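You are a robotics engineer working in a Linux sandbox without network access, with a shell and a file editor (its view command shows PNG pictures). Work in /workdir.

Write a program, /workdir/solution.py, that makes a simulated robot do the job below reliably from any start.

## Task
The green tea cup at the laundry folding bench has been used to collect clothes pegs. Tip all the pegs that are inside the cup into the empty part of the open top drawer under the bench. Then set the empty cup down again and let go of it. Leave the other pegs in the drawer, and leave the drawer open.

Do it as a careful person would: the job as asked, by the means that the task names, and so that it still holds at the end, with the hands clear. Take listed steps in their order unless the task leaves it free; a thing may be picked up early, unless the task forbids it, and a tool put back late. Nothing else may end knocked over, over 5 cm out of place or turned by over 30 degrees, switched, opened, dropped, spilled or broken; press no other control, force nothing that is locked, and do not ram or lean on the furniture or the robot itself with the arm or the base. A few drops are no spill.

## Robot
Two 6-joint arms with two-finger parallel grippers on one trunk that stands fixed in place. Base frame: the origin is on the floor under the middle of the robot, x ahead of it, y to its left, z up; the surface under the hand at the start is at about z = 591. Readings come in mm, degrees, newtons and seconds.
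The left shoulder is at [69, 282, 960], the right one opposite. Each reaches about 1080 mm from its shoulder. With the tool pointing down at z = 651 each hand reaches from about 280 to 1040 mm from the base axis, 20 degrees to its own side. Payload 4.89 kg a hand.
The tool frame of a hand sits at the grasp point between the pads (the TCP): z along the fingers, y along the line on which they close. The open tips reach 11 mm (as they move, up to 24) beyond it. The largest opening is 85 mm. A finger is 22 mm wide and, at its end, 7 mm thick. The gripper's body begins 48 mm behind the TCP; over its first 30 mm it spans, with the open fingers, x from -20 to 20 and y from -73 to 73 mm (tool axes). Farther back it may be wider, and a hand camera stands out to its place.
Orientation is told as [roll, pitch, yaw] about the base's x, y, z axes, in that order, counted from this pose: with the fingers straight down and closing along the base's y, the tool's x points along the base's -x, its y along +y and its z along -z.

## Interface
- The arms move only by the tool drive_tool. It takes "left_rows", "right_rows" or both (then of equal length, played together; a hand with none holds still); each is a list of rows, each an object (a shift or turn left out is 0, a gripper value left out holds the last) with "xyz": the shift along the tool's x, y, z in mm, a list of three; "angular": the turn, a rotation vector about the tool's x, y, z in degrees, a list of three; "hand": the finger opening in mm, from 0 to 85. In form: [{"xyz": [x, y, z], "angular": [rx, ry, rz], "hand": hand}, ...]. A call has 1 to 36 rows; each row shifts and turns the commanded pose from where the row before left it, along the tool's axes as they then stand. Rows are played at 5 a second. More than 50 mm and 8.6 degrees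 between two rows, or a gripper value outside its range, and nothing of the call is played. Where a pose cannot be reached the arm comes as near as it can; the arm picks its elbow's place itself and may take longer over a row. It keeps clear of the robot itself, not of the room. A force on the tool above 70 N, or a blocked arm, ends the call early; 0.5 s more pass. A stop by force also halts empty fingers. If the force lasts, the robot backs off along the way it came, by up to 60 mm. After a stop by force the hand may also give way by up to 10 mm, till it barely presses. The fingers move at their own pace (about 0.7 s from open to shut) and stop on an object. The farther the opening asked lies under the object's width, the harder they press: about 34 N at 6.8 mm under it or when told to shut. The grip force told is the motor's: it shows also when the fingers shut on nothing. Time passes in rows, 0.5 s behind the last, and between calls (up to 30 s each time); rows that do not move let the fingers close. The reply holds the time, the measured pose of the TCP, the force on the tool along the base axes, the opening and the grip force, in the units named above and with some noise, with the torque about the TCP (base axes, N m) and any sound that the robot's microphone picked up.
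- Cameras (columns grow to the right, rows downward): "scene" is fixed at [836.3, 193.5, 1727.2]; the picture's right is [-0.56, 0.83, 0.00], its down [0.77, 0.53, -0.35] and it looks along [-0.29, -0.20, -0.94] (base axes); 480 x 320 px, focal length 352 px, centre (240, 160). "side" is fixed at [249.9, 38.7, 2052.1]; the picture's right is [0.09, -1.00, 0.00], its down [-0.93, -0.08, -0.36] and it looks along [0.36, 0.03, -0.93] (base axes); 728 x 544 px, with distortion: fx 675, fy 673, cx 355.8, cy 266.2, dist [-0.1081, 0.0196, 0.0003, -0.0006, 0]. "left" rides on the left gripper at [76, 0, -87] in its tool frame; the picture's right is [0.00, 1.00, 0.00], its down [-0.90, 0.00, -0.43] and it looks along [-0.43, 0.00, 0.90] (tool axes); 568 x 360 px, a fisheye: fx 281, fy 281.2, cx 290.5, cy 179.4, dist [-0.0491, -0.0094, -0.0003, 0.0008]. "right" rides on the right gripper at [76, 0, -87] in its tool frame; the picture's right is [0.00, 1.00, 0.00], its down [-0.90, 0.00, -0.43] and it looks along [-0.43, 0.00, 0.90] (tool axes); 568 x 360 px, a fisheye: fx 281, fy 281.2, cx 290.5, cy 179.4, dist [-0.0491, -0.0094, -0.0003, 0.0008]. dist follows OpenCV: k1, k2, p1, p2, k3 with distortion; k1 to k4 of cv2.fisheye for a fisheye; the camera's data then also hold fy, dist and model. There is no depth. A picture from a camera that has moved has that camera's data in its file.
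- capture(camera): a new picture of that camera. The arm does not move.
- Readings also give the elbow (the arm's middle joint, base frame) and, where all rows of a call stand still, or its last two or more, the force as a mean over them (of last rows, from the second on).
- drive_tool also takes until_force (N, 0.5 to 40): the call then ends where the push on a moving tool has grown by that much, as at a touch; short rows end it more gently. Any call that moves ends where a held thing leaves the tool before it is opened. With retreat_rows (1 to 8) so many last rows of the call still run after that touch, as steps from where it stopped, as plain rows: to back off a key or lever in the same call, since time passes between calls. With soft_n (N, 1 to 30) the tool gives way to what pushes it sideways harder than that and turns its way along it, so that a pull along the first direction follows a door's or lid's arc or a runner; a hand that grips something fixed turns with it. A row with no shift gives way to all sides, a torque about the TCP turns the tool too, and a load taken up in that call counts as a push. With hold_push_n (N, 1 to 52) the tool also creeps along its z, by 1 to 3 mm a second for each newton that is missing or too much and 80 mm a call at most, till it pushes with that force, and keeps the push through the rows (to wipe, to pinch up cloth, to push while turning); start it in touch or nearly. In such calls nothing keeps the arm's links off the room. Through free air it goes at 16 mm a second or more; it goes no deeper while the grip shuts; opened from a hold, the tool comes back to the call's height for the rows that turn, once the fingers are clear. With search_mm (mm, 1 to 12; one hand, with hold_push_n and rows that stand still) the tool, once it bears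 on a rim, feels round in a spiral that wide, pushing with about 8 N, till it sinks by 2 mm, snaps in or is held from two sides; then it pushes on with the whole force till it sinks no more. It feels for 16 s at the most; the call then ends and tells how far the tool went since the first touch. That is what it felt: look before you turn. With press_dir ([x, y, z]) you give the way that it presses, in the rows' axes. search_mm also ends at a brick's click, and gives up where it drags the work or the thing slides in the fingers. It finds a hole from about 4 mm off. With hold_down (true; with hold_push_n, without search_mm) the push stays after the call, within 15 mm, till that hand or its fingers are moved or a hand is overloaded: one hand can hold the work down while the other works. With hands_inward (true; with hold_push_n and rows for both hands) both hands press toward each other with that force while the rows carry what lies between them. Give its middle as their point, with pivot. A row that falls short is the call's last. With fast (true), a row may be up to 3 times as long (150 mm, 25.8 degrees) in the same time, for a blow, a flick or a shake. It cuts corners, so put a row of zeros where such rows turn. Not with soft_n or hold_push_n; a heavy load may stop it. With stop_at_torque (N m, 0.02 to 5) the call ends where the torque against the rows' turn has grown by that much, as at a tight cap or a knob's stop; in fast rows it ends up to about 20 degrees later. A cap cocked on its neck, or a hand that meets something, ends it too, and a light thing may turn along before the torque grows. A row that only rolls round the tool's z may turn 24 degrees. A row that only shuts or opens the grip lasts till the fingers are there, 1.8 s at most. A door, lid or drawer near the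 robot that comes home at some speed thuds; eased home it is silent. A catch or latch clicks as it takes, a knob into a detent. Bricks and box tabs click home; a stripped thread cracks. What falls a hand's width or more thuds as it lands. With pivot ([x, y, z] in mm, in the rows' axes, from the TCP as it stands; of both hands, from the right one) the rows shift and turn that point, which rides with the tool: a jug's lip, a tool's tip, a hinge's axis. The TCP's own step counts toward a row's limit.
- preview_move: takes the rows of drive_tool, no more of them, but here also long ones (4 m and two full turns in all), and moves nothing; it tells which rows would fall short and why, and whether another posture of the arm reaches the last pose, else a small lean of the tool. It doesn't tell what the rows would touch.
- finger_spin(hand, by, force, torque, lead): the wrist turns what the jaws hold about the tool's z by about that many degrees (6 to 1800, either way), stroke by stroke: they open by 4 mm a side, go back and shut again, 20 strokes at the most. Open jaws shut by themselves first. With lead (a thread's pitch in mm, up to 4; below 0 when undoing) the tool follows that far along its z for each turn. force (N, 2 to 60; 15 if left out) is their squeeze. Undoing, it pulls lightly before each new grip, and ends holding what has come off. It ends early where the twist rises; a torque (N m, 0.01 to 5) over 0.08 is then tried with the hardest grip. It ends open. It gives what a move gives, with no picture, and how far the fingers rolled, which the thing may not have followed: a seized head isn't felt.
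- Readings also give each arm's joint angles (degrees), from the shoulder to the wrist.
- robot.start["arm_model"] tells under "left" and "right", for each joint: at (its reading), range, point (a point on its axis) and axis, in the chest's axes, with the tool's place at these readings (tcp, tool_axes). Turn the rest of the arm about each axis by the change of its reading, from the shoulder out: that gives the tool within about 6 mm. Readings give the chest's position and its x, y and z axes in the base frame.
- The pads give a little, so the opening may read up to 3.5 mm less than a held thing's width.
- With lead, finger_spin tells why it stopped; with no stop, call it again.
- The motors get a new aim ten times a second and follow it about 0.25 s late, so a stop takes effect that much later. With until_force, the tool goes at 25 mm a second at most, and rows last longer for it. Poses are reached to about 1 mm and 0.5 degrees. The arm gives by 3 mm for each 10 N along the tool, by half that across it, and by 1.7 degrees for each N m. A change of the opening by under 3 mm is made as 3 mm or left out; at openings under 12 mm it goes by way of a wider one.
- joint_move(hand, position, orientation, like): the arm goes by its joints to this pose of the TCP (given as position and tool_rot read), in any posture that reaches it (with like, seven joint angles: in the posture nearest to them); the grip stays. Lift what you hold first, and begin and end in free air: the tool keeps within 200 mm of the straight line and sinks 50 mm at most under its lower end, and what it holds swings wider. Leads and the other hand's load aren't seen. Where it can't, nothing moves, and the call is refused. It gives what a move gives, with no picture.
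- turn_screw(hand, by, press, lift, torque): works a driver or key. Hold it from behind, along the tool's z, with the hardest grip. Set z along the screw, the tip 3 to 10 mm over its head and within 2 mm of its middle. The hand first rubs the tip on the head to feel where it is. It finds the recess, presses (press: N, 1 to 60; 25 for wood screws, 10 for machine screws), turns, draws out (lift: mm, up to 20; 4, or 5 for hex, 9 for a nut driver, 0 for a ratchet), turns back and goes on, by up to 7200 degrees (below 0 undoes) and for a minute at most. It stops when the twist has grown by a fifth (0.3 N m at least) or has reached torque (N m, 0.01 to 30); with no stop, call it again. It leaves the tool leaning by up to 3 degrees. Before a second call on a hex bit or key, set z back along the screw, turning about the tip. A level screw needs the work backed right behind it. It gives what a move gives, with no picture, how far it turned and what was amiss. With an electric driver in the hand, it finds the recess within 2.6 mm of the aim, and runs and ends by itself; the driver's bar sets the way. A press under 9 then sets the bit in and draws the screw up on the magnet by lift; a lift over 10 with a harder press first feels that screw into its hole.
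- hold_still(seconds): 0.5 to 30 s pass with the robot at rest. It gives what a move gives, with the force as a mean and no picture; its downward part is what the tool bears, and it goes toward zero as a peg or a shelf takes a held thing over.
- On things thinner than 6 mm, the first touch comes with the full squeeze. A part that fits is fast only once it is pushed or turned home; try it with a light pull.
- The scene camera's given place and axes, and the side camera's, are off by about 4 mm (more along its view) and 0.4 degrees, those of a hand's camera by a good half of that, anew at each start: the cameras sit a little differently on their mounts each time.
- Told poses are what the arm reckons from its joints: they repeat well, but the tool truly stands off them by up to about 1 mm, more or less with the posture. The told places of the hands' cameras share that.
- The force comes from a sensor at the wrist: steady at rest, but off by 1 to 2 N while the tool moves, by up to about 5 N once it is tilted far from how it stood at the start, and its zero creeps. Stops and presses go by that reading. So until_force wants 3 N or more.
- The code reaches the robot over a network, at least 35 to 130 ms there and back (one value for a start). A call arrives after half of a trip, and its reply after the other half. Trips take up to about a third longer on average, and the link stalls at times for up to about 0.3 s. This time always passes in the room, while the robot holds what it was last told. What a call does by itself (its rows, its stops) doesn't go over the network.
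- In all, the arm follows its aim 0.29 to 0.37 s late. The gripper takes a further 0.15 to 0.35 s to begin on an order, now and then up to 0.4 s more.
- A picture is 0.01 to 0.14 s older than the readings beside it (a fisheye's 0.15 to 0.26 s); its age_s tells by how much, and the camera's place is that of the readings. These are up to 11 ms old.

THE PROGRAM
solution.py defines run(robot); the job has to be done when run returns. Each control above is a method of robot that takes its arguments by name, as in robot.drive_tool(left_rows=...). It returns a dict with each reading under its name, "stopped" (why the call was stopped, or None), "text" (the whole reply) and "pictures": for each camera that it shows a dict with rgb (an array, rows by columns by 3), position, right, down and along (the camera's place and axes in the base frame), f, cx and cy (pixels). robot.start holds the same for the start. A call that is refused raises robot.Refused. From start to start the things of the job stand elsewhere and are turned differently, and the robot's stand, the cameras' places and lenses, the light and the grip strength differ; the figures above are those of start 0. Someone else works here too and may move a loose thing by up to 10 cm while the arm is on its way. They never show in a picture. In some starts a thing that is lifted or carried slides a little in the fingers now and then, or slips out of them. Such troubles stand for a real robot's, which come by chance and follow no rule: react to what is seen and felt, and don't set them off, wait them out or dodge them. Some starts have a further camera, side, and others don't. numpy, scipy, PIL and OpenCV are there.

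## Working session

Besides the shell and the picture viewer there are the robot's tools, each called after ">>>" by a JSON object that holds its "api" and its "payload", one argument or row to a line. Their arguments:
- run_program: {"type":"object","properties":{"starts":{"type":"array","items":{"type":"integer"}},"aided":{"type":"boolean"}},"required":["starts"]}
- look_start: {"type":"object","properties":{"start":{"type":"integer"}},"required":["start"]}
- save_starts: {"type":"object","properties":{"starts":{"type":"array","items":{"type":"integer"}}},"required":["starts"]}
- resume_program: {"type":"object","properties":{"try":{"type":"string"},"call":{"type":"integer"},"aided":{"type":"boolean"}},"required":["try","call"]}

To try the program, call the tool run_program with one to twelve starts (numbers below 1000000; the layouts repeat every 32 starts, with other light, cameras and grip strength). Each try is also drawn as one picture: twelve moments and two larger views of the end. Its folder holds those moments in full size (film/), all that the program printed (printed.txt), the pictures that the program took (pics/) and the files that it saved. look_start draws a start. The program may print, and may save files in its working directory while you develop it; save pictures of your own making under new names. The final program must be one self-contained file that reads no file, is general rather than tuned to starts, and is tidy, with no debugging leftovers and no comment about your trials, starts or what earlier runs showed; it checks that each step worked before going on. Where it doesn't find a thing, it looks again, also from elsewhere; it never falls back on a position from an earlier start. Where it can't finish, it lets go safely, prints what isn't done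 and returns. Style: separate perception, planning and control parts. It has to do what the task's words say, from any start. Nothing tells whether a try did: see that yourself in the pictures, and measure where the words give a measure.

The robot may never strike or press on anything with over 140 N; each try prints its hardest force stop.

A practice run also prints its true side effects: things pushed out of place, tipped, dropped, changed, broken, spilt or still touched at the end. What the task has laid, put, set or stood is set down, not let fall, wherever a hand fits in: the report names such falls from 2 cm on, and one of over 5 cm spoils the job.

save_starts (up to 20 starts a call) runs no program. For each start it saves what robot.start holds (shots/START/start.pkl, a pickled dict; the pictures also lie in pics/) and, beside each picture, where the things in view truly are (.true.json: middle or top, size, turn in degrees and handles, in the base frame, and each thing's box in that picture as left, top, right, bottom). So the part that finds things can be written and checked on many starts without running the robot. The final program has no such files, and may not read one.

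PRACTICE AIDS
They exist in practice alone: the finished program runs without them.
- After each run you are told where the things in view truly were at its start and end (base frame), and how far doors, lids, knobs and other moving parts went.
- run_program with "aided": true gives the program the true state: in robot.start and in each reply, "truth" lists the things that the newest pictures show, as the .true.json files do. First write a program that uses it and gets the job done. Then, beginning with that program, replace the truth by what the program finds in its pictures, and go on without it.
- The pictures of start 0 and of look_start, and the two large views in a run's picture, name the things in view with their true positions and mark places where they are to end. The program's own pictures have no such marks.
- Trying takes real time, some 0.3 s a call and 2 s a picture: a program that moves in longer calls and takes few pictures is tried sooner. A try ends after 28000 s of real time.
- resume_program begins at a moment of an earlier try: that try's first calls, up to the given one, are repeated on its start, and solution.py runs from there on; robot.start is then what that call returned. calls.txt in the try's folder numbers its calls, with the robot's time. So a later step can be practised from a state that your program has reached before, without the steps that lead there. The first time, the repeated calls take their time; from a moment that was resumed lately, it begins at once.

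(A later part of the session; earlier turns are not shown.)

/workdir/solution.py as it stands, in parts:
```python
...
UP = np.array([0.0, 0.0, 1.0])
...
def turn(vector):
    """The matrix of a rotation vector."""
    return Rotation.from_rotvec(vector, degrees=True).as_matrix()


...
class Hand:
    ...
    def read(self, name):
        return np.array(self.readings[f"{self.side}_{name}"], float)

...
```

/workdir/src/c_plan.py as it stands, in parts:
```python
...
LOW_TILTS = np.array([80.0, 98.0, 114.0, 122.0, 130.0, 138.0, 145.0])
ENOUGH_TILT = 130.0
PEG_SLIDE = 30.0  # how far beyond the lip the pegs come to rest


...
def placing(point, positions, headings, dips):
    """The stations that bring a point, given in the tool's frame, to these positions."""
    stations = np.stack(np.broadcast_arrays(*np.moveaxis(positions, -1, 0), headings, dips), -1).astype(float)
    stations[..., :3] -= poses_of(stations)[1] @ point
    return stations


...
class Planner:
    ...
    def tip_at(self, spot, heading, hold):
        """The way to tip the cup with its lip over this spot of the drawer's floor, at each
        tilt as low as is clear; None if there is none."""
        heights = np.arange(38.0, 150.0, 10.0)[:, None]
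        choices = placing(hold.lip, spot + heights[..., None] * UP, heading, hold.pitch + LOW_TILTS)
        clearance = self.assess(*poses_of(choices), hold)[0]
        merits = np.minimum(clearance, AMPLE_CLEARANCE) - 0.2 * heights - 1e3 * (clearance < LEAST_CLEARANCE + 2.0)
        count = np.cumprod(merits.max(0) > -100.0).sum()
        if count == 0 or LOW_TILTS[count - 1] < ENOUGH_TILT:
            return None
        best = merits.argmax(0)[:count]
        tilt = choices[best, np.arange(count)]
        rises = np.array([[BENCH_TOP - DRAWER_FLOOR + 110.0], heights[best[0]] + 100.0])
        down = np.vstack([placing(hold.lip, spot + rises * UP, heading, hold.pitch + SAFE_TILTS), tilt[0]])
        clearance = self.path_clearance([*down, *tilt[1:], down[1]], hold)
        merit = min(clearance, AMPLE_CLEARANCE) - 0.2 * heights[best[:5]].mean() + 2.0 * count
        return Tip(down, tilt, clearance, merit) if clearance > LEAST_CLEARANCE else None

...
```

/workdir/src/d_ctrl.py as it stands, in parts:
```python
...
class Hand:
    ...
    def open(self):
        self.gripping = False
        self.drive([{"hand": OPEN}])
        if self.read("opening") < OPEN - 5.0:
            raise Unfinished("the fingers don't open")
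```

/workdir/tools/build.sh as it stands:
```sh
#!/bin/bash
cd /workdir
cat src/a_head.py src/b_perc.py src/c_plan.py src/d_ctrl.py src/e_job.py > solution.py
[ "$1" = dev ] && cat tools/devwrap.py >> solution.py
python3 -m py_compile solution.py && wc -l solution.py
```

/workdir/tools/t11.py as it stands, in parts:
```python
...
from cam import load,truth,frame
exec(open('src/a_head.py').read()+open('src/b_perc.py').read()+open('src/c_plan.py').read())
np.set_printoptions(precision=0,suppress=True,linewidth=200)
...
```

>>> {"api": "run_program", "payload": {
  "starts": [320,321,322,323,324,325,326,327,328,329,330,331]
}}

```text
start 320: the program ran to its end; ended at 75 s after 29 calls; force stops 0; side effects: none; picture: runs/016_start320/film.png
truly, at the start (base frame, mm): tea cup middle [921.0, -24.0, 911.0], turned 62.0 degrees; laundry chest top drawer middle [535.0, 25.0, 644.0], slid to 300.0 (shut 0.0, open 420.0); clothes peg middle [924.0, -34.0, 909.0], turned 83.0 degrees; clothes peg middle [924.0, -40.0, 907.0], turned 83.0 degrees; hand towel middle [729.0, 303.0, 853.0], its own corners [[705.0, 561.0, 854.0], [483.0, 358.0, 853.0], [751.0, 57.0, 854.0], [974.0, 261.0, 854.0]], 100% lying open; clothes peg jaw middle [925.0, -31.0, 910.0], turned to 5.7 degrees (shut 0.0, open 17.0); clothes peg jaw middle [925.0, -26.0, 910.0], turned to 5.6 degrees (shut 0.0, open 17.0)
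truly, at the end (base frame, mm): tea cup middle [920.0, -23.0, 911.0], turned 58.0 degrees; laundry chest top drawer middle [535.0, 25.0, 644.0], slid to 300.0 (shut 0.0, open 420.0); clothes peg middle [643.0, -96.0, 596.0], turned -96.0 degrees; clothes peg middle [643.0, -91.0, 596.0], turned -98.0 degrees; hand towel middle [729.0, 303.0, 853.0], its own corners [[705.0, 561.0, 854.0], [483.0, 358.0, 853.0], [751.0, 57.0, 854.0], [974.0, 261.0, 854.0]], 100% lying open
truly, parts that move: laundry chest top drawer slides from 0 (shut) to 420 (open) mm: 300 at the start, 300 to 300 on the way, 300 at the end; clothes peg jaw turns from 0 (shut) to 17 (open) degrees: 5.7 at the start, 5.7 to 5.7 on the way, 5.7 at the end; clothes peg jaw turns from 0 (shut) to 17 (open) degrees: 5.6 at the start, 5.6 to 5.6 on the way, 5.6 at the end; clothes peg jaw turns from 0 (shut) to 17 (open) degrees: 5.6 at the start, 5.6 to 5.6 on the way, 5.6 at the end; clothes peg jaw turns from 0 (shut) to 17 (open) degrees: 5.7 at the start, 5.7 to 5.7 on the way, 5.7 at the end; clothes peg jaw turns from 0 (shut) to 17 (open) degrees: 5.5 at the start, 5.5 to 5.5 on the way, 5.5 at the end; clothes peg jaw turns from 0 (shut) to 17 (open) degrees: 5.7 at the start, 5.7 to 5.7 on the way, 5.7 at the end; clothes peg jaw turns from 0 (shut) to 17 (open) degrees: 5.7 at the start, 5.7 to 5.7 on the way, 5.7 at the end
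Done: the pegs lie in the drawer and the empty cup stands on the bench.

start 321: the program ran to its end; ended at 71 s after 28 calls; force stops 0; side effects: none; picture: runs/016_start321/film.png
truly, at the start (base frame, mm): tea cup middle [990.0, -69.0, 911.0], turned 61.0 degrees; laundry chest top drawer middle [535.0, -45.0, 644.0], slid to 300.0 (shut 0.0, open 420.0); clothes peg middle [987.0, -70.0, 908.0], turned 113.0 degrees; clothes peg middle [989.0, -75.0, 908.0], turned 113.0 degrees; hand towel middle [729.0, 233.0, 853.0], its own corners [[705.0, 490.0, 854.0], [483.0, 287.0, 853.0], [751.0, -14.0, 854.0], [974.0, 190.0, 854.0]], 100% lying open
truly, at the end (base frame, mm): tea cup middle [994.0, -72.0, 911.0], turned 61.0 degrees; laundry chest top drawer middle [535.0, -45.0, 644.0], slid to 300.0 (shut 0.0, open 420.0); clothes peg middle [631.0, -137.0, 596.0], turned 123.0 degrees; clothes peg middle [634.0, -141.0, 596.0], turned 127.0 degrees; hand towel middle [729.0, 233.0, 853.0], its own corners [[705.0, 490.0, 854.0], [483.0, 287.0, 853.0], [751.0, -14.0, 854.0], [974.0, 190.0, 854.0]], 100% lying open
truly, parts that move: laundry chest top drawer slides from 0 (shut) to 420 (open) mm: 300 at the start, 300 to 300 on the way, 300 at the end; clothes peg jaw turns from 0 (shut) to 17 (open) degrees: 5.6 at the start, 5.6 to 5.6 on the way, 5.6 at the end; clothes peg jaw turns from 0 (shut) to 17 (open) degrees: 5.7 at the start, 5.7 to 5.7 on the way, 5.7 at the end; iron heat dial turns from 0 (shut) to 270 (open) degrees: 0 at the start, 0 to 0 on the way, 0 at the end; clothes peg jaw turns from 0 (shut) to 17 (open) degrees: 5.7 at the start, 5.7 to 5.7 on the way, 5.7 at the end; clothes peg jaw turns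 from 0 (shut) to 17 (open) degrees: 5.6 at the start, 5.6 to 5.6 on the way, 5.6 at the end; clothes peg jaw turns from 0 (shut) to 17 (open) degrees: 5.7 at the start, 5.7 to 5.7 on the way, 5.7 at the end; clothes peg jaw turns from 0 (shut) to 17 (open) degrees: 5.5 at the start, 5.5 to 5.5 on the way, 5.5 at the end
Done: the pegs lie in the drawer and the empty cup stands on the bench.

start 322: the program ran to its end; ended at 76 s after 29 calls; force stops 0; side effects: none; picture: runs/016_start322/film.png
truly, at the start (base frame, mm): tea cup middle [957.0, -75.0, 911.0], turned -157.0 degrees; laundry chest top drawer middle [570.0, -10.0, 644.0], slid to 300.0 (shut 0.0, open 420.0); clothes peg middle [961.0, -65.0, 909.0], turned -138.0 degrees; clothes peg middle [965.0, -61.0, 907.0], turned -138.0 degrees; hand towel middle [764.0, 268.0, 853.0], its own corners [[740.0, 526.0, 854.0], [518.0, 322.0, 853.0], [787.0, 22.0, 854.0], [1009.0, 225.0, 854.0]], 100% lying open
truly, at the end (base frame, mm): tea cup middle [960.0, -76.0, 911.0], turned -158.0 degrees; laundry chest top drawer middle [570.0, -10.0, 644.0], slid to 300.0 (shut 0.0, open 420.0); clothes peg middle [668.0, -123.0, 596.0], turned -122.0 degrees; clothes peg middle [671.0, -119.0, 596.0], turned -124.0 degrees; hand towel middle [764.0, 268.0, 853.0], its own corners [[740.0, 526.0, 854.0], [518.0, 322.0, 853.0], [787.0, 22.0, 854.0], [1009.0, 225.0, 854.0]], 100% lying open
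truly, parts that move: laundry chest top drawer slides from 0 (shut) to 420 (open) mm: 300 at the start, 300 to 300 on the way, 300 at the end; clothes peg jaw turns from 0 (shut) to 17 (open) degrees: 5.6 at the start, 5.6 to 5.6 on the way, 5.6 at the end; clothes peg jaw turns from 0 (shut) to 17 (open) degrees: 5.7 at the start, 5.7 to 5.7 on the way, 5.7 at the end; clothes peg jaw turns from 0 (shut) to 17 (open) degrees: 5.6 at the start, 5.6 to 5.6 on the way, 5.6 at the end; clothes peg jaw turns from 0 (shut) to 17 (open) degrees: 5.7 at the start, 5.7 to 5.7 on the way, 5.7 at the end; clothes peg jaw turns from 0 (shut) to 17 (open) degrees: 5.6 at the start, 5.6 to 5.6 on the way, 5.6 at the end; clothes peg jaw turns from 0 (shut) to 17 (open) degrees: 5.7 at the start, 5.7 to 5.7 on the way, 5.7 at the end; clothes peg jaw turns from 0 (shut) to 17 (open) degrees: 5.7 at the start, 5.7 to 5.7 on the way, 5.7 at the end
Done: the pegs lie in the drawer and the empty cup stands on the bench.

start 323: the program ran to its end; ended at 77 s after 29 calls; force stops 0; side effects: none; picture: runs/016_start323/film.png
truly, at the start (base frame, mm): tea cup middle [906.0, -40.0, 911.0], turned 177.0 degrees; laundry chest top drawer middle [535.0, 25.0, 644.0], slid to 300.0 (shut 0.0, open 420.0); clothes peg middle [916.0, -34.0, 908.0], turned -171.0 degrees; clothes peg middle [920.0, -33.0, 907.0], turned -171.0 degrees; hand towel middle [729.0, 303.0, 853.0], its own corners [[705.0, 561.0, 854.0], [483.0, 358.0, 853.0], [751.0, 57.0, 854.0], [974.0, 261.0, 854.0]], 100% lying open
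truly, at the end (base frame, mm): tea cup middle [910.0, -43.0, 911.0], turned 177.0 degrees; laundry chest top drawer middle [535.0, 25.0, 644.0], slid to 300.0 (shut 0.0, open 420.0); clothes peg middle [611.0, -80.0, 596.0], turned -116.0 degrees; clothes peg middle [614.0, -75.0, 597.0], turned -113.0 degrees; hand towel middle [729.0, 303.0, 853.0], its own corners [[705.0, 561.0, 854.0], [483.0, 358.0, 853.0], [751.0, 57.0, 854.0], [974.0, 261.0, 854.0]], 100% lying open
truly, parts that move: laundry chest top drawer slides from 0 (shut) to 420 (open) mm: 300 at the start, 300 to 300 on the way, 300 at the end; clothes peg jaw turns from 0 (shut) to 17 (open) degrees: 5.7 at the start, 5.7 to 5.7 on the way, 5.7 at the end; clothes peg jaw turns from 0 (shut) to 17 (open) degrees: 5.8 at the start, 5.8 to 5.8 on the way, 5.8 at the end; clothes peg jaw turns from 0 (shut) to 17 (open) degrees: 5.7 at the start, 5.7 to 5.7 on the way, 5.7 at the end; clothes peg jaw turns from 0 (shut) to 17 (open) degrees: 5.7 at the start, 5.7 to 5.7 on the way, 5.7 at the end; clothes peg jaw turns from 0 (shut) to 17 (open) degrees: 5.8 at the start, 5.8 to 5.8 on the way, 5.8 at the end; clothes peg jaw turns from 0 (shut) to 17 (open) degrees: 5.5 at the start, 5.5 to 5.5 on the way, 5.5 at the end; clothes peg jaw turns from 0 (shut) to 17 (open) degrees: 5.7 at the start, 5.7 to 5.7 on the way, 5.7 at the end
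Done: the pegs lie in the drawer and the empty cup stands on the bench.

start 324: the program ran to its end; ended at 69 s after 28 calls; force stops 0; side effects: none; picture: runs/016_start324/film.png
truly, at the start (base frame, mm): tea cup middle [990.0, -55.0, 911.0], turned -4.0 degrees; laundry chest top drawer middle [535.0, -45.0, 644.0], slid to 300.0 (shut 0.0, open 420.0); clothes peg middle [993.0, -63.0, 907.0], turned 27.0 degrees; clothes peg middle [988.0, -65.0, 907.0], turned 25.0 degrees; hand towel middle [729.0, 233.0, 853.0], its own corners [[705.0, 490.0, 854.0], [483.0, 287.0, 853.0], [751.0, -14.0, 854.0], [974.0, 190.0, 854.0]], 100% lying open
truly, at the end (base frame, mm): tea cup middle [991.0, -56.0, 911.0], turned 12.0 degrees; laundry chest top drawer middle [535.0, -45.0, 644.0], slid to 300.0 (shut 0.0, open 420.0); clothes peg middle [642.0, -155.0, 596.0], turned 101.0 degrees; clothes peg middle [643.0, -160.0, 596.0], turned 105.0 degrees; hand towel middle [729.0, 233.0, 853.0], its own corners [[705.0, 490.0, 854.0], [483.0, 287.0, 853.0], [751.0, -14.0, 854.0], [974.0, 190.0, 854.0]], 100% lying open
truly, parts that move: laundry chest top drawer slides from 0 (shut) to 420 (open) mm: 300 at the start, 300 to 300 on the way, 300 at the end; clothes peg jaw turns from 0 (shut) to 17 (open) degrees: 5.7 at the start, 5.7 to 5.7 on the way, 5.7 at the end; clothes peg jaw turns from 0 (shut) to 17 (open) degrees: 5.6 at the start, 5.6 to 5.6 on the way, 5.6 at the end; iron heat dial turns from 0 (shut) to 270 (open) degrees: 0 at the start, 0 to 0 on the way, 0 at the end; clothes peg jaw turns from 0 (shut) to 17 (open) degrees: 5.7 at the start, 5.7 to 5.7 on the way, 5.7 at the end; clothes peg jaw turns from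 0 (shut) to 17 (open) degrees: 5.6 at the start, 5.6 to 5.6 on the way, 5.6 at the end; clothes peg jaw turns from 0 (shut) to 17 (open) degrees: 5.7 at the start, 5.7 to 5.7 on the way, 5.7 at the end; clothes peg jaw turns from 0 (shut) to 17 (open) degrees: 5.6 at the start, 5.6 to 5.6 on the way, 5.6 at the end
Done: the pegs lie in the drawer and the empty cup stands on the bench.

start 325: the program ran to its end; ended at 75 s after 29 calls; force stops 0; side effects: none; picture: runs/016_start325/film.png
truly, at the start (base frame, mm): tea cup middle [921.0, -58.0, 911.0], turned -167.0 degrees; laundry chest top drawer middle [535.0, 25.0, 644.0], slid to 300.0 (shut 0.0, open 420.0); clothes peg middle [921.0, -48.0, 908.0], turned -125.0 degrees; clothes peg middle [924.0, -44.0, 908.0], turned -125.0 degrees; hand towel middle [729.0, 303.0, 853.0], its own corners [[705.0, 561.0, 854.0], [483.0, 358.0, 853.0], [751.0, 57.0, 854.0], [974.0, 261.0, 854.0]], 100% lying open
truly, at the end (base frame, mm): tea cup middle [924.0, -58.0, 911.0], turned -164.0 degrees; laundry chest top drawer middle [535.0, 25.0, 644.0], slid to 300.0 (shut 0.0, open 420.0); clothes peg middle [641.0, -101.0, 596.0], turned -122.0 degrees; clothes peg middle [644.0, -97.0, 596.0], turned -125.0 degrees; hand towel middle [729.0, 303.0, 853.0], its own corners [[705.0, 561.0, 854.0], [483.0, 358.0, 853.0], [751.0, 57.0, 854.0], [974.0, 261.0, 854.0]], 100% lying open
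truly, parts that move: laundry chest top drawer slides from 0 (shut) to 420 (open) mm: 300 at the start, 300 to 300 on the way, 300 at the end; clothes peg jaw turns from 0 (shut) to 17 (open) degrees: 5.6 at the start, 5.6 to 5.6 on the way, 5.6 at the end; clothes peg jaw turns from 0 (shut) to 17 (open) degrees: 5.7 at the start, 5.7 to 5.7 on the way, 5.7 at the end; clothes peg jaw turns from 0 (shut) to 17 (open) degrees: 5.6 at the start, 5.6 to 5.6 on the way, 5.6 at the end; clothes peg jaw turns from 0 (shut) to 17 (open) degrees: 5.7 at the start, 5.7 to 5.7 on the way, 5.7 at the end; clothes peg jaw turns from 0 (shut) to 17 (open) degrees: 5.7 at the start, 5.7 to 5.7 on the way, 5.7 at the end; clothes peg jaw turns from 0 (shut) to 17 (open) degrees: 5.6 at the start, 5.6 to 5.6 on the way, 5.6 at the end; clothes peg jaw turns from 0 (shut) to 17 (open) degrees: -0 at the start, -0 to -0 on the way, -0 at the end
Done: the pegs lie in the drawer and the empty cup stands on the bench.

start 326: the program ran to its end; ended at 73 s after 28 calls; force stops 0; side effects: none; picture: runs/016_start326/film.png
truly, at the start (base frame, mm): tea cup middle [704.0, -650.0, 911.0], turned -27.0 degrees; laundry chest top drawer middle [396.0, -310.0, 644.0], slid to 300.0 (shut 0.0, open 420.0); clothes peg middle [704.0, -658.0, 907.0], turned 7.0 degrees; clothes peg middle [700.0, -659.0, 907.0], turned 6.0 degrees; clothes peg jaw middle [709.0, -658.0, 908.0], turned to 5.7 degrees (shut 0.0, open 17.0); clothes peg jaw middle [713.0, -658.0, 907.0], turned to 5.6 degrees (shut 0.0, open 17.0); hand towel middle [730.0, -251.0, 853.0], its own corners [[895.0, -51.0, 854.0], [594.0, -38.0, 853.0], [572.0, -441.0, 854.0], [873.0, -454.0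, 854.0]], 100% lying open
truly, at the end (base frame, mm): tea cup middle [703.0, -650.0, 911.0], turned -28.0 degrees; laundry chest top drawer middle [396.0, -310.0, 644.0], slid to 300.0 (shut 0.0, open 420.0); clothes peg middle [320.0, -468.0, 596.0], turned -148.0 degrees; clothes peg middle [320.0, -468.0, 593.0], turned -148.0 degrees; hand towel middle [730.0, -251.0, 853.0], its own corners [[895.0, -51.0, 854.0], [594.0, -38.0, 853.0], [572.0, -441.0, 854.0], [873.0, -454.0, 854.0]], 100% lying open; clothes peg jaw middle [319.0, -468.0, 605.0], turned to 5.5 degrees (shut 0.0, open 17.0)
truly, parts that move: laundry chest top drawer slides from 0 (shut) to 420 (open) mm: 300 at the start, 300 to 300 on the way, 300 at the end; clothes peg jaw turns from 0 (shut) to 17 (open) degrees: 5.7 at the start, 5.7 to 5.7 on the way, 5.7 at the end; clothes peg jaw turns from 0 (shut) to 17 (open) degrees: 5.6 at the start, 5.6 to 5.6 on the way, 5.6 at the end; iron heat dial turns from 0 (shut) to 270 (open) degrees: 0 at the start, 0 to 0 on the way, 0 at the end; clothes peg jaw turns from 0 (shut) to 17 (open) degrees: 5.6 at the start, 5.6 to 5.6 on the way, 5.6 at the end; clothes peg jaw turns from 0 (shut) to 17 (open) degrees: 5.7 at the start, 5.7 to 5.7 on the way, 5.7 at the end; clothes peg jaw turns from 0 (shut) to 17 (open) degrees: 5.6 at the start, 5.6 to 5.6 on the way, 5.6 at the end; clothes peg jaw turns from 0 (shut) to 17 (open) degrees: 5.7 at the start, 5.7 to 5.7 on the way, 5.7 at the end
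Done: the pegs lie in the drawer and the empty cup stands on the bench.

start 327: the program ran to its end; ended at 75 s after 29 calls; force stops 0; side effects: none; picture: runs/016_start327/film.png
truly, at the start (base frame, mm): tea cup middle [897.0, -137.0, 911.0], turned -94.0 degrees; laundry chest top drawer middle [535.0, -45.0, 644.0], slid to 300.0 (shut 0.0, open 420.0); hand towel middle [729.0, 233.0, 853.0], its own corners [[705.0, 490.0, 854.0], [483.0, 287.0, 853.0], [751.0, -14.0, 854.0], [974.0, 190.0, 854.0]], 100% lying open; clothes peg jaw middle [893.0, -141.0, 908.0], turned to 5.6 degrees (shut 0.0, open 17.0)
truly, at the end (base frame, mm): tea cup middle [899.0, -138.0, 911.0], turned -95.0 degrees; laundry chest top drawer middle [535.0, -45.0, 644.0], slid to 300.0 (shut 0.0, open 420.0); hand towel middle [729.0, 233.0, 853.0], its own corners [[705.0, 490.0, 854.0], [483.0, 287.0, 853.0], [751.0, -14.0, 854.0], [974.0, 190.0, 854.0]], 100% lying open; clothes peg jaw middle [647.0, -164.0, 605.0], turned to 5.5 degrees (shut 0.0, open 17.0)
truly, parts that move: laundry chest top drawer slides from 0 (shut) to 420 (open) mm: 300 at the start, 300 to 300 on the way, 300 at the end; clothes peg jaw turns from 0 (shut) to 17 (open) degrees: 5.6 at the start, 5.5 to 5.6 on the way, 5.5 at the end; clothes peg jaw turns from 0 (shut) to 17 (open) degrees: 5.7 at the start, 5.7 to 5.7 on the way, 5.7 at the end; clothes peg jaw turns from 0 (shut) to 17 (open) degrees: 5.6 at the start, 5.6 to 5.6 on the way, 5.6 at the end; clothes peg jaw turns from 0 (shut) to 17 (open) degrees: 5.6 at the start, 5.6 to 5.6 on the way, 5.6 at the end; clothes peg jaw turns from 0 (shut) to 17 (open) degrees: 5.7 at the start, 5.7 to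 5.7 on the way, 5.7 at the end; clothes peg jaw turns from 0 (shut) to 17 (open) degrees: 5.6 at the start, 5.6 to 5.6 on the way, 5.6 at the end; clothes peg jaw turns from 0 (shut) to 17 (open) degrees: 5.7 at the start, 5.7 to 5.7 on the way, 5.7 at the end
Done: the pegs lie in the drawer and the empty cup stands on the bench.

start 328: the program ran to its end; ended at 76 s after 29 calls; force stops 0; side effects: none; picture: runs/016_start328/film.png
truly, at the start (base frame, mm): tea cup middle [914.0, -29.0, 911.0], turned -35.0 degrees; laundry chest top drawer middle [535.0, 25.0, 644.0], slid to 300.0 (shut 0.0, open 420.0); clothes peg middle [910.0, -32.0, 908.0], turned -32.0 degrees; clothes peg middle [906.0, -29.0, 908.0], turned -32.0 degrees; hand towel middle [729.0, 303.0, 853.0], its own corners [[705.0, 561.0, 854.0], [483.0, 358.0, 853.0], [751.0, 57.0, 854.0], [974.0, 261.0, 854.0]], 100% lying open
truly, at the end (base frame, mm): tea cup middle [917.0, -30.0, 911.0], turned -35.0 degrees; laundry chest top drawer middle [535.0, 25.0, 644.0], slid to 300.0 (shut 0.0, open 420.0); clothes peg middle [674.0, -121.0, 596.0], turned -103.0 degrees; clothes peg middle [674.0, -116.0, 596.0], turned -105.0 degrees; hand towel middle [729.0, 303.0, 853.0], its own corners [[705.0, 561.0, 854.0], [483.0, 358.0, 853.0], [751.0, 57.0, 854.0], [974.0, 261.0, 854.0]], 100% lying open
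truly, parts that move: laundry chest top drawer slides from 0 (shut) to 420 (open) mm: 300 at the start, 300 to 300 on the way, 300 at the end; clothes peg jaw turns from 0 (shut) to 17 (open) degrees: 5.8 at the start, 5.8 to 5.8 on the way, 5.8 at the end; clothes peg jaw turns from 0 (shut) to 17 (open) degrees: 5.7 at the start, 5.7 to 5.7 on the way, 5.7 at the end; clothes peg jaw turns from 0 (shut) to 17 (open) degrees: 5.7 at the start, 5.7 to 5.7 on the way, 5.7 at the end; clothes peg jaw turns from 0 (shut) to 17 (open) degrees: 5.6 at the start, 5.6 to 5.6 on the way, 5.6 at the end; clothes peg jaw turns from 0 (shut) to 17 (open) degrees: 5.7 at the start, 5.7 to 5.7 on the way, 5.7 at the end; clothes peg jaw turns from 0 (shut) to 17 (open) degrees: 5.6 at the start, 5.6 to 5.6 on the way, 5.6 at the end; clothes peg jaw turns from 0 (shut) to 17 (open) degrees: 5.7 at the start, 5.7 to 5.7 on the way, 5.7 at the end
Done: the pegs lie in the drawer and the empty cup stands on the bench.

start 329: the program ran to its end; ended at 74 s after 29 calls; force stops 0; side effects: none; picture: runs/016_start329/film.png
truly, at the start (base frame, mm): tea cup middle [1024.0, -27.0, 911.0], turned 68.0 degrees; laundry chest top drawer middle [605.0, 25.0, 644.0], slid to 300.0 (shut 0.0, open 420.0); clothes peg middle [1031.0, -21.0, 908.0], turned 145.0 degrees; clothes peg middle [1035.0, -24.0, 908.0], turned 145.0 degrees
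truly, at the end (base frame, mm): tea cup middle [1027.0, -29.0, 911.0], turned 65.0 degrees; laundry chest top drawer middle [605.0, 25.0, 644.0], slid to 300.0 (shut 0.0, open 420.0); clothes peg middle [680.0, -52.0, 596.0], turned 57.0 degrees; clothes peg middle [677.0, -56.0, 597.0], turned 54.0 degrees
truly, parts that move: laundry chest top drawer slides from 0 (shut) to 420 (open) mm: 300 at the start, 300 to 300 on the way, 300 at the end; clothes peg jaw turns from 0 (shut) to 17 (open) degrees: 5.6 at the start, 5.6 to 5.6 on the way, 5.6 at the end; clothes peg jaw turns from 0 (shut) to 17 (open) degrees: 5.6 at the start, 5.6 to 5.6 on the way, 5.6 at the end; clothes peg jaw turns from 0 (shut) to 17 (open) degrees: 5.7 at the start, 5.7 to 5.7 on the way, 5.7 at the end; clothes peg jaw turns from 0 (shut) to 17 (open) degrees: 5.7 at the start, 5.7 to 5.7 on the way, 5.7 at the end; clothes peg jaw turns from 0 (shut) to 17 (open) degrees: 5.6 at the start, 5.6 to 5.6 on the way, 5.6 at the end; clothes peg jaw turns from 0 (shut) to 17 (open) degrees: 5.7 at the start, 5.7 to 5.7 on the way, 5.7 at the end; clothes peg jaw turns from 0 (shut) to 17 (open) degrees: 5.6 at the start, 5.6 to 5.6 on the way, 5.6 at the end
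Done: the pegs lie in the drawer and the empty cup stands on the bench.

start 330: the program ran to its end; ended at 77 s after 29 calls; force stops 0; side effects: none; picture: runs/016_start330/film.png
truly, at the start (base frame, mm): tea cup middle [895.0, -62.0, 911.0], turned 42.0 degrees; laundry chest top drawer middle [535.0, 25.0, 644.0], slid to 300.0 (shut 0.0, open 420.0); clothes peg middle [898.0, -66.0, 908.0], turned 55.0 degrees; clothes peg middle [895.0, -71.0, 908.0], turned 55.0 degrees; hand towel middle [729.0, 303.0, 853.0], its own corners [[705.0, 561.0, 854.0], [483.0, 358.0, 853.0], [751.0, 57.0, 854.0], [974.0, 261.0, 854.0]], 100% lying open; clothes peg jaw middle [900.0, -64.0, 908.0], turned to 5.7 degrees (shut 0.0, open 17.0); clothes peg jaw middle [903.0, -59.0, 908.0], turned to 5.6 degrees (shut 0.0, open 17.0)
truly, at the end (base frame, mm): tea cup middle [899.0, -63.0, 911.0], turned 50.0 degrees; laundry chest top drawer middle [535.0, 25.0, 644.0], slid to 300.0 (shut 0.0, open 420.0); clothes peg middle [606.0, -48.0, 596.0], turned 48.0 degrees; clothes peg middle [602.0, -52.0, 596.0], turned 45.0 degrees; hand towel middle [729.0, 303.0, 853.0], its own corners [[705.0, 561.0, 854.0], [483.0, 358.0, 853.0], [751.0, 57.0, 854.0], [974.0, 261.0, 854.0]], 100% lying open
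truly, parts that move: laundry chest top drawer slides from 0 (shut) to 420 (open) mm: 300 at the start, 300 to 300 on the way, 300 at the end; clothes peg jaw turns from 0 (shut) to 17 (open) degrees: 5.7 at the start, 5.7 to 5.7 on the way, 5.7 at the end; clothes peg jaw turns from 0 (shut) to 17 (open) degrees: 5.6 at the start, 5.6 to 5.6 on the way, 5.6 at the end; clothes peg jaw turns from 0 (shut) to 17 (open) degrees: 5.7 at the start, 5.7 to 5.7 on the way, 5.7 at the end; clothes peg jaw turns from 0 (shut) to 17 (open) degrees: 5.6 at the start, 5.6 to 5.6 on the way, 5.6 at the end; clothes peg jaw turns from 0 (shut) to 17 (open) degrees: 5.7 at the start, 5.7 to 5.7 on the way, 5.7 at the end; clothes peg jaw turns from 0 (shut) to 17 (open) degrees: 5.6 at the start, 5.6 to 5.6 on the way, 5.6 at the end; clothes peg jaw turns from 0 (shut) to 17 (open) degrees: 5.7 at the start, 5.7 to 5.7 on the way, 5.7 at the end
Done: the pegs lie in the drawer and the empty cup stands on the bench.

start 331: the program ran to its end; ended at 73 s after 29 calls; force stops 0; side effects: none; picture: runs/016_start331/film.png
truly, at the start (base frame, mm): tea cup middle [955.0, -11.0, 911.0], turned 93.0 degrees; laundry chest top drawer middle [535.0, 25.0, 644.0], slid to 300.0 (shut 0.0, open 420.0); clothes peg middle [960.0, -12.0, 908.0], turned 111.0 degrees; clothes peg middle [962.0, -16.0, 908.0], turned 111.0 degrees; hand towel middle [729.0, 303.0, 853.0], its own corners [[705.0, 561.0, 854.0], [483.0, 358.0, 853.0], [751.0, 57.0, 854.0], [974.0, 261.0, 854.0]], 100% lying open
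truly, at the end (base frame, mm): tea cup middle [955.0, -12.0, 911.0], turned 90.0 degrees; laundry chest top drawer middle [535.0, 25.0, 644.0], slid to 300.0 (shut 0.0, open 420.0); clothes peg middle [622.0, -82.0, 621.0], turned 61.0 degrees; clothes peg middle [620.0, -87.0, 621.0], turned 61.0 degrees; hand towel middle [729.0, 303.0, 853.0], its own corners [[705.0, 561.0, 854.0], [483.0, 358.0, 853.0], [751.0, 57.0, 854.0], [974.0, 261.0, 854.0]], 100% lying open; clothes peg jaw middle [626.0, -74.0, 622.0], turned to 5.5 degrees (shut 0.0, open 17.0); clothes peg jaw middle [624.0, -79.0, 621.0], turned to 5.7 degrees (shut 0.0, open 17.0)
truly, parts that move: laundry chest top drawer slides from 0 (shut) to 420 (open) mm: 300 at the start, 300 to 300 on the way, 300 at the end; clothes peg jaw turns from 0 (shut) to 17 (open) degrees: 5.7 at the start, 5.7 to 5.7 on the way, 5.7 at the end; clothes peg jaw turns from 0 (shut) to 17 (open) degrees: 5.8 at the start, 5.7 to 5.8 on the way, 5.7 at the end; clothes peg jaw turns from 0 (shut) to 17 (open) degrees: 5.6 at the start, 5.6 to 5.6 on the way, 5.6 at the end; clothes peg jaw turns from 0 (shut) to 17 (open) degrees: 5.6 at the start, 5.6 to 5.7 on the way, 5.7 at the end; clothes peg jaw turns from 0 (shut) to 17 (open) degrees: 5.5 at the start, 5.5 to 5.6 on the way, 5.6 at the end; clothes peg jaw turns from 0 (shut) to 17 (open) degrees: 5.7 at the start, 5.7 to 5.7 on the way, 5.7 at the end; clothes peg jaw turns from 0 (shut) to 17 (open) degrees: 5.5 at the start, 5.5 to 5.5 on the way, 5.5 at the end
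Done: the pegs lie in the drawer and the empty cup stands on the bench.
```

```bash
cd /workdir && cat > tools/ends.py <<'EOF'
# for each run: the cup's inside before, the cup's inside after, the drawer after
import sys,glob,json,numpy as np
from PIL import Image,ImageDraw
runs=sys.argv[1:]; n=3; W=420;H=150
m=Image.new('RGB',(n*W,H*((len(runs)+n-1)//n)))
for i,r in enumerate(runs):
    fs=sorted(glob.glob(r+'/pics/*_right.png'))[1:]
    a=Image.open(fs[4]).crop((170,130,410,360)).resize((130,H-10)); b=Image.open(fs[-3]).crop((170,130,410,360)).resize((130,H-10))
    c=Image.open(fs[-1]).crop((190,20,390,230)).resize((155,H-10))
    x,y=(i%n)*W,(i//n)*H
    for im,dx in ((a,0),(b,130),(c,260)): m.paste(im.point(lambda v:min(255,int(255*(v/255)**0.65))),(x+dx,y+10))
    ImageDraw.Draw(m).text((x,y),r.split('_')[-1],fill='yellow')
m.save('v/ends.png')
EOF
python3 tools/ends.py runs/016_*
```

```text
(no output)
```

View /workdir/v/ends.png

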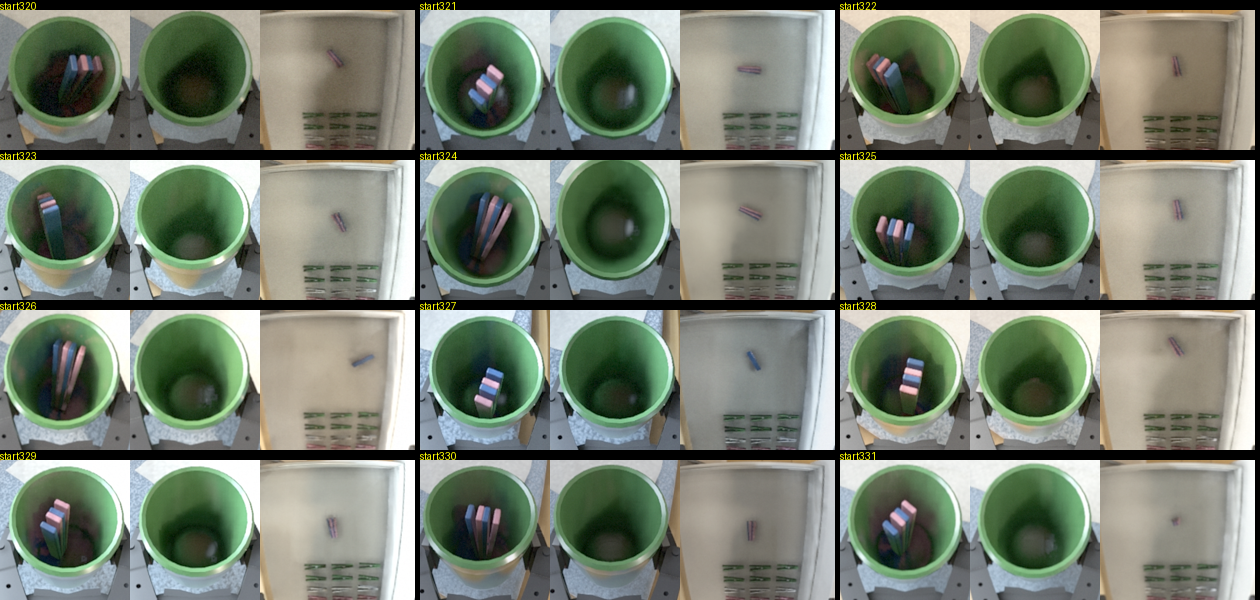

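View /workdir/runs/016_start331/film.png

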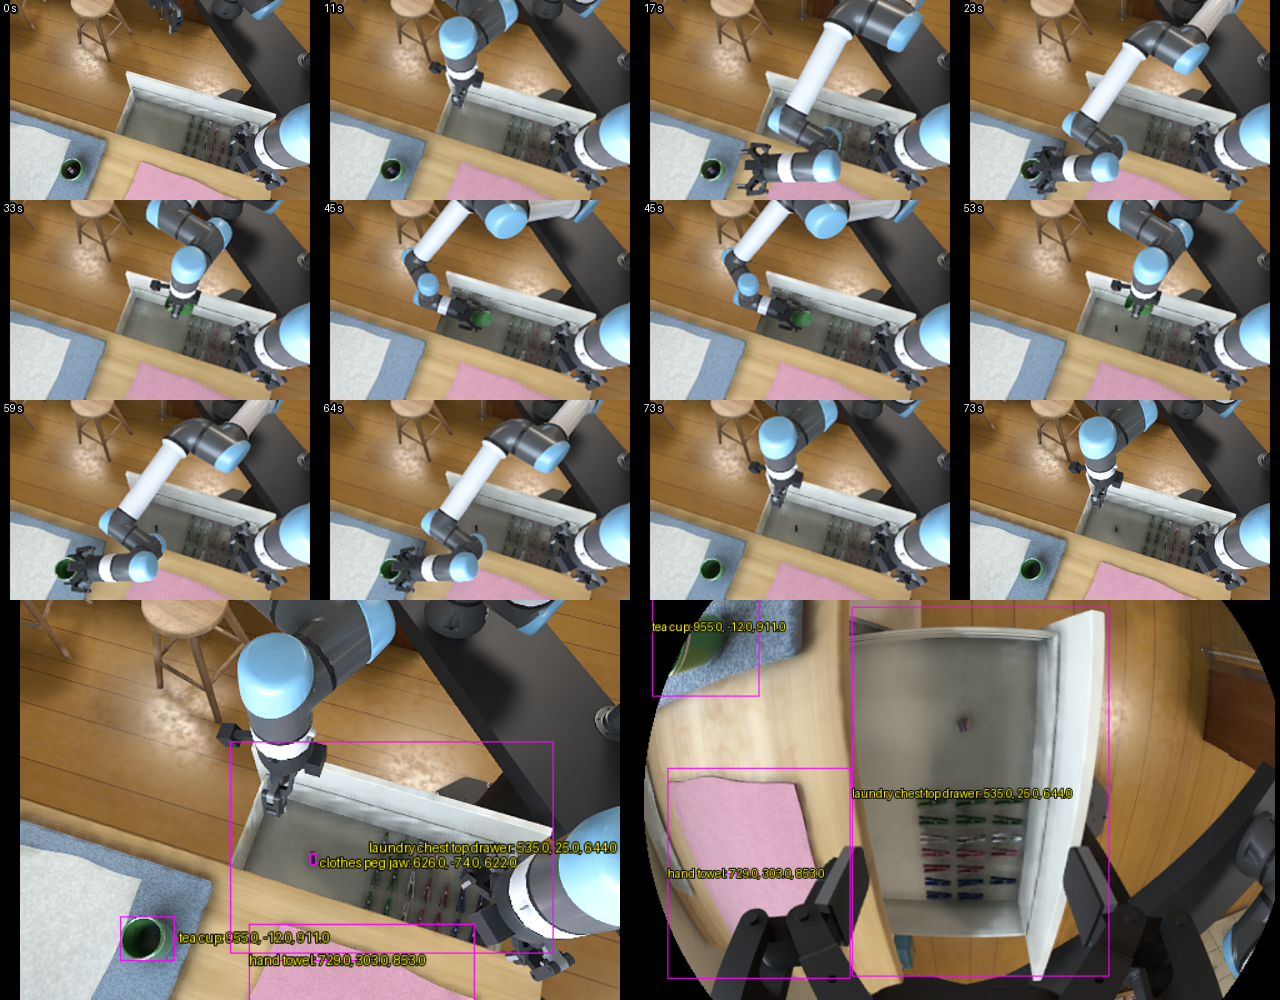

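```bash
cd /workdir && cp -r src src_v2 && cp solution.py solution_v2.py && python3 - <<'EOF'
def sub(f,a,b):
    s=open(f).read(); assert s.count(a)==1,(f,a,s.count(a)); open(f,'w').write(s.replace(a,b))
sub('src/c_plan.py','''ENOUGH_TILT = 130.0
PEG_SLIDE = 30.0  # how far beyond the lip the pegs come to rest
''','''LIP_RETREATS = np.array([0.0, 0.0, 0.0, 10.0, 28.0, 40.0, 40.0])  # at each tilt: from under pegs that lean on it
ENOUGH_TILT = 130.0
PEG_SLIDE = 10.0  # how far beyond the lip's first place the pegs come to rest
''')
sub('src/c_plan.py','''        choices = placing(hold.lip, spot + heights[..., None] * UP, heading, hold.pitch + LOW_TILTS)
''','''        spots = spot - LIP_RETREATS[:, None] * turn(heading * UP)[:, 0]
        choices = placing(hold.lip, spots + heights[..., None] * UP, heading, hold.pitch + LOW_TILTS)
''')
EOF
(OMP_NUM_THREADS=1 python3 tools/t11.py $(seq 0 15) > v/ga.txt & OMP_NUM_THREADS=1 python3 tools/t11.py $(seq 16 31) > v/gb.txt; wait); cat v/ga.txt v/gb.txt | cut -d'[' -f1-3 | tr -s ' '
```

```text
0 r p 24.0 gh -61 ph -80 lip [ 159. -124.] [38. 38. 38. 38. 48. 68. 98.] clear 22 24 
1 r p 28.0 gh -73 ph -80 lip [ 159. -124.] [38. 38. 38. 38. 58. 88.] clear 22 30 
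2 r p 24.0 gh -61 ph -80 lip [ 159. -124.] [38. 38. 38. 38. 48. 68. 98.] clear 22 26 
3 r p 24.0 gh -69 ph -80 lip [ 159. -124.] [38. 38. 38. 38. 48. 68. 98.] clear 22 29 
4 r p 28.0 gh -71 ph -80 lip [ 159. -124.] [38. 38. 38. 38. 58. 88.] clear 22 30 
5 r p 24.0 gh -71 ph -80 lip [ 159. -124.] [38. 38. 38. 38. 48. 68. 98.] clear 22 27 
6 r p 28.0 gh -68 ph -80 lip [ 137. -124.] [38. 38. 38. 38. 58. 88.] clear 22 30 
7 r p 20.0 gh -65 ph -80 lip [ 159. -124.] [38. 38. 38. 38. 38. 58. 88.] clear 23 25 
8 r p 24.0 gh -69 ph -80 lip [ 159. -124.] [38. 38. 38. 38. 48. 68. 98.] clear 22 24 
9 r p 28.0 gh -53 ph -90 lip [ 159. -124.] [ 38. 38. 38. 38. 58. 88. 108.] clear 20 30 
10 r p 20.0 gh -67 ph -80 lip [ 159. -124.] [38. 38. 38. 38. 38. 58. 88.] clear 23 25 
11 r p 28.0 gh -73 ph -90 lip [ 159. -124.] [ 38. 38. 38. 38. 58. 88. 108.] clear 20 30 
12 r p 20.0 gh -69 ph -80 lip [ 159. -124.] [38. 38. 38. 38. 38. 58. 88.] clear 23 24 
13 r p 28.0 gh -61 ph -90 lip [ 159. -124.] [ 38. 38. 38. 38. 58. 88. 108.] clear 20 30 
14 r p 28.0 gh -51 ph -90 lip [ 159. -124.] [ 38. 38. 38. 38. 58. 88. 108.] clear 20 29 
15 r p 28.0 gh -67 ph -90 lip [ 159. -124.] [ 38. 38. 38. 38. 58. 88. 108.] clear 20 30 
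16 r p 24.0 gh -63 ph -80 lip [ 159. -124.] [38. 38. 38. 38. 48. 68. 98.] clear 22 24 
17 r p 20.0 gh -60 ph -80 lip [ 137. -124.] [38. 38. 38. 38. 38. 58. 88.] clear 23 25 
18 r p 24.0 gh -65 ph -80 lip [ 159. -124.] [38. 38. 38. 38. 48. 68. 98.] clear 22 24 
19 r p 20.0 gh -69 ph -80 lip [ 159. -124.] [38. 38. 38. 38. 38. 58. 88.] clear 23 25 
20 r p 28.0 gh -53 ph -90 lip [ 159. -124.] [ 38. 38. 38. 38. 58. 88. 108.] clear 20 30 
21 r p 20.0 gh -67 ph -80 lip [ 159. -124.] [38. 38. 38. 38. 38. 58. 88.] clear 23 25 
22 r p 28.0 gh -75 ph -80 lip [ 159. -124.] [38. 38. 38. 38. 58. 88.] clear 22 30 
23 r p 20.0 gh -63 ph -80 lip [ 159. -124.] [38. 38. 38. 38. 38. 58. 88.] clear 23 25 
24 r p 24.0 gh -71 ph -80 lip [ 159. -124.] [38. 38. 38. 38. 48. 68. 98.] clear 22 26 
25 r p 24.0 gh -64 ph -90 lip [ 181. -124.] [38. 38. 38. 38. 38. 68.] clear 19 31 
26 r p 28.0 gh -73 ph -80 lip [ 159. -124.] [38. 38. 38. 38. 58. 88.] clear 22 30 
27 r p 28.0 gh -77 ph -90 lip [ 159. -124.] [ 38. 38. 38. 38. 58. 88. 108.] clear 20 30 
28 r p 24.0 gh 1 ph -80 lip [ 159. -124.] [38. 38. 38. 38. 48. 68. 98.] clear 22 31 
29 r p 24.0 gh -59 ph -80 lip [ 159. -124.] [38. 38. 38. 38. 48. 68. 98.] clear 22 25 
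30 r p 28.0 gh -77 ph -90 lip [ 159. -124.] [ 38. 38. 38. 38. 58. 88. 108.] clear 20 30 
31 r p 24.0 gh -73 ph -80 lip [ 159. -124.] [38. 38. 38. 38. 48. 68. 98.] clear 22 28 
```

```bash
cd /workdir && tools/build.sh dev; cat tools/land.py
```

```text
1202 solution.py
import sys,glob,pickle,numpy as np
for d in sorted(sum((glob.glob(a) for a in sys.argv[1:]),[])):
    fs=sorted(glob.glob(d+'/0*.pkl')+glob.glob(d+'/1*.pkl')); 
    s=pickle.load(open(d+'/start.pkl','rb')); dr=[t for t in s['truth'] if 'drawer' in t['name']][0]
    o=np.array(dr['handles'][0]); o[2]=0; a=-np.array(dr['axis']); a/=np.linalg.norm(a); B=np.array([a,np.cross([0,0,1],a),[0,0,1]]).T; o=o+28*a
    t=pickle.load(open(fs[-1],'rb'))['reply']['truth']
    print(d[5:],[tuple(((np.array(x['centre'])-o)@B).round().astype(int).tolist()) for x in t if 'peg' in x['name']][:1],end='; ')
```

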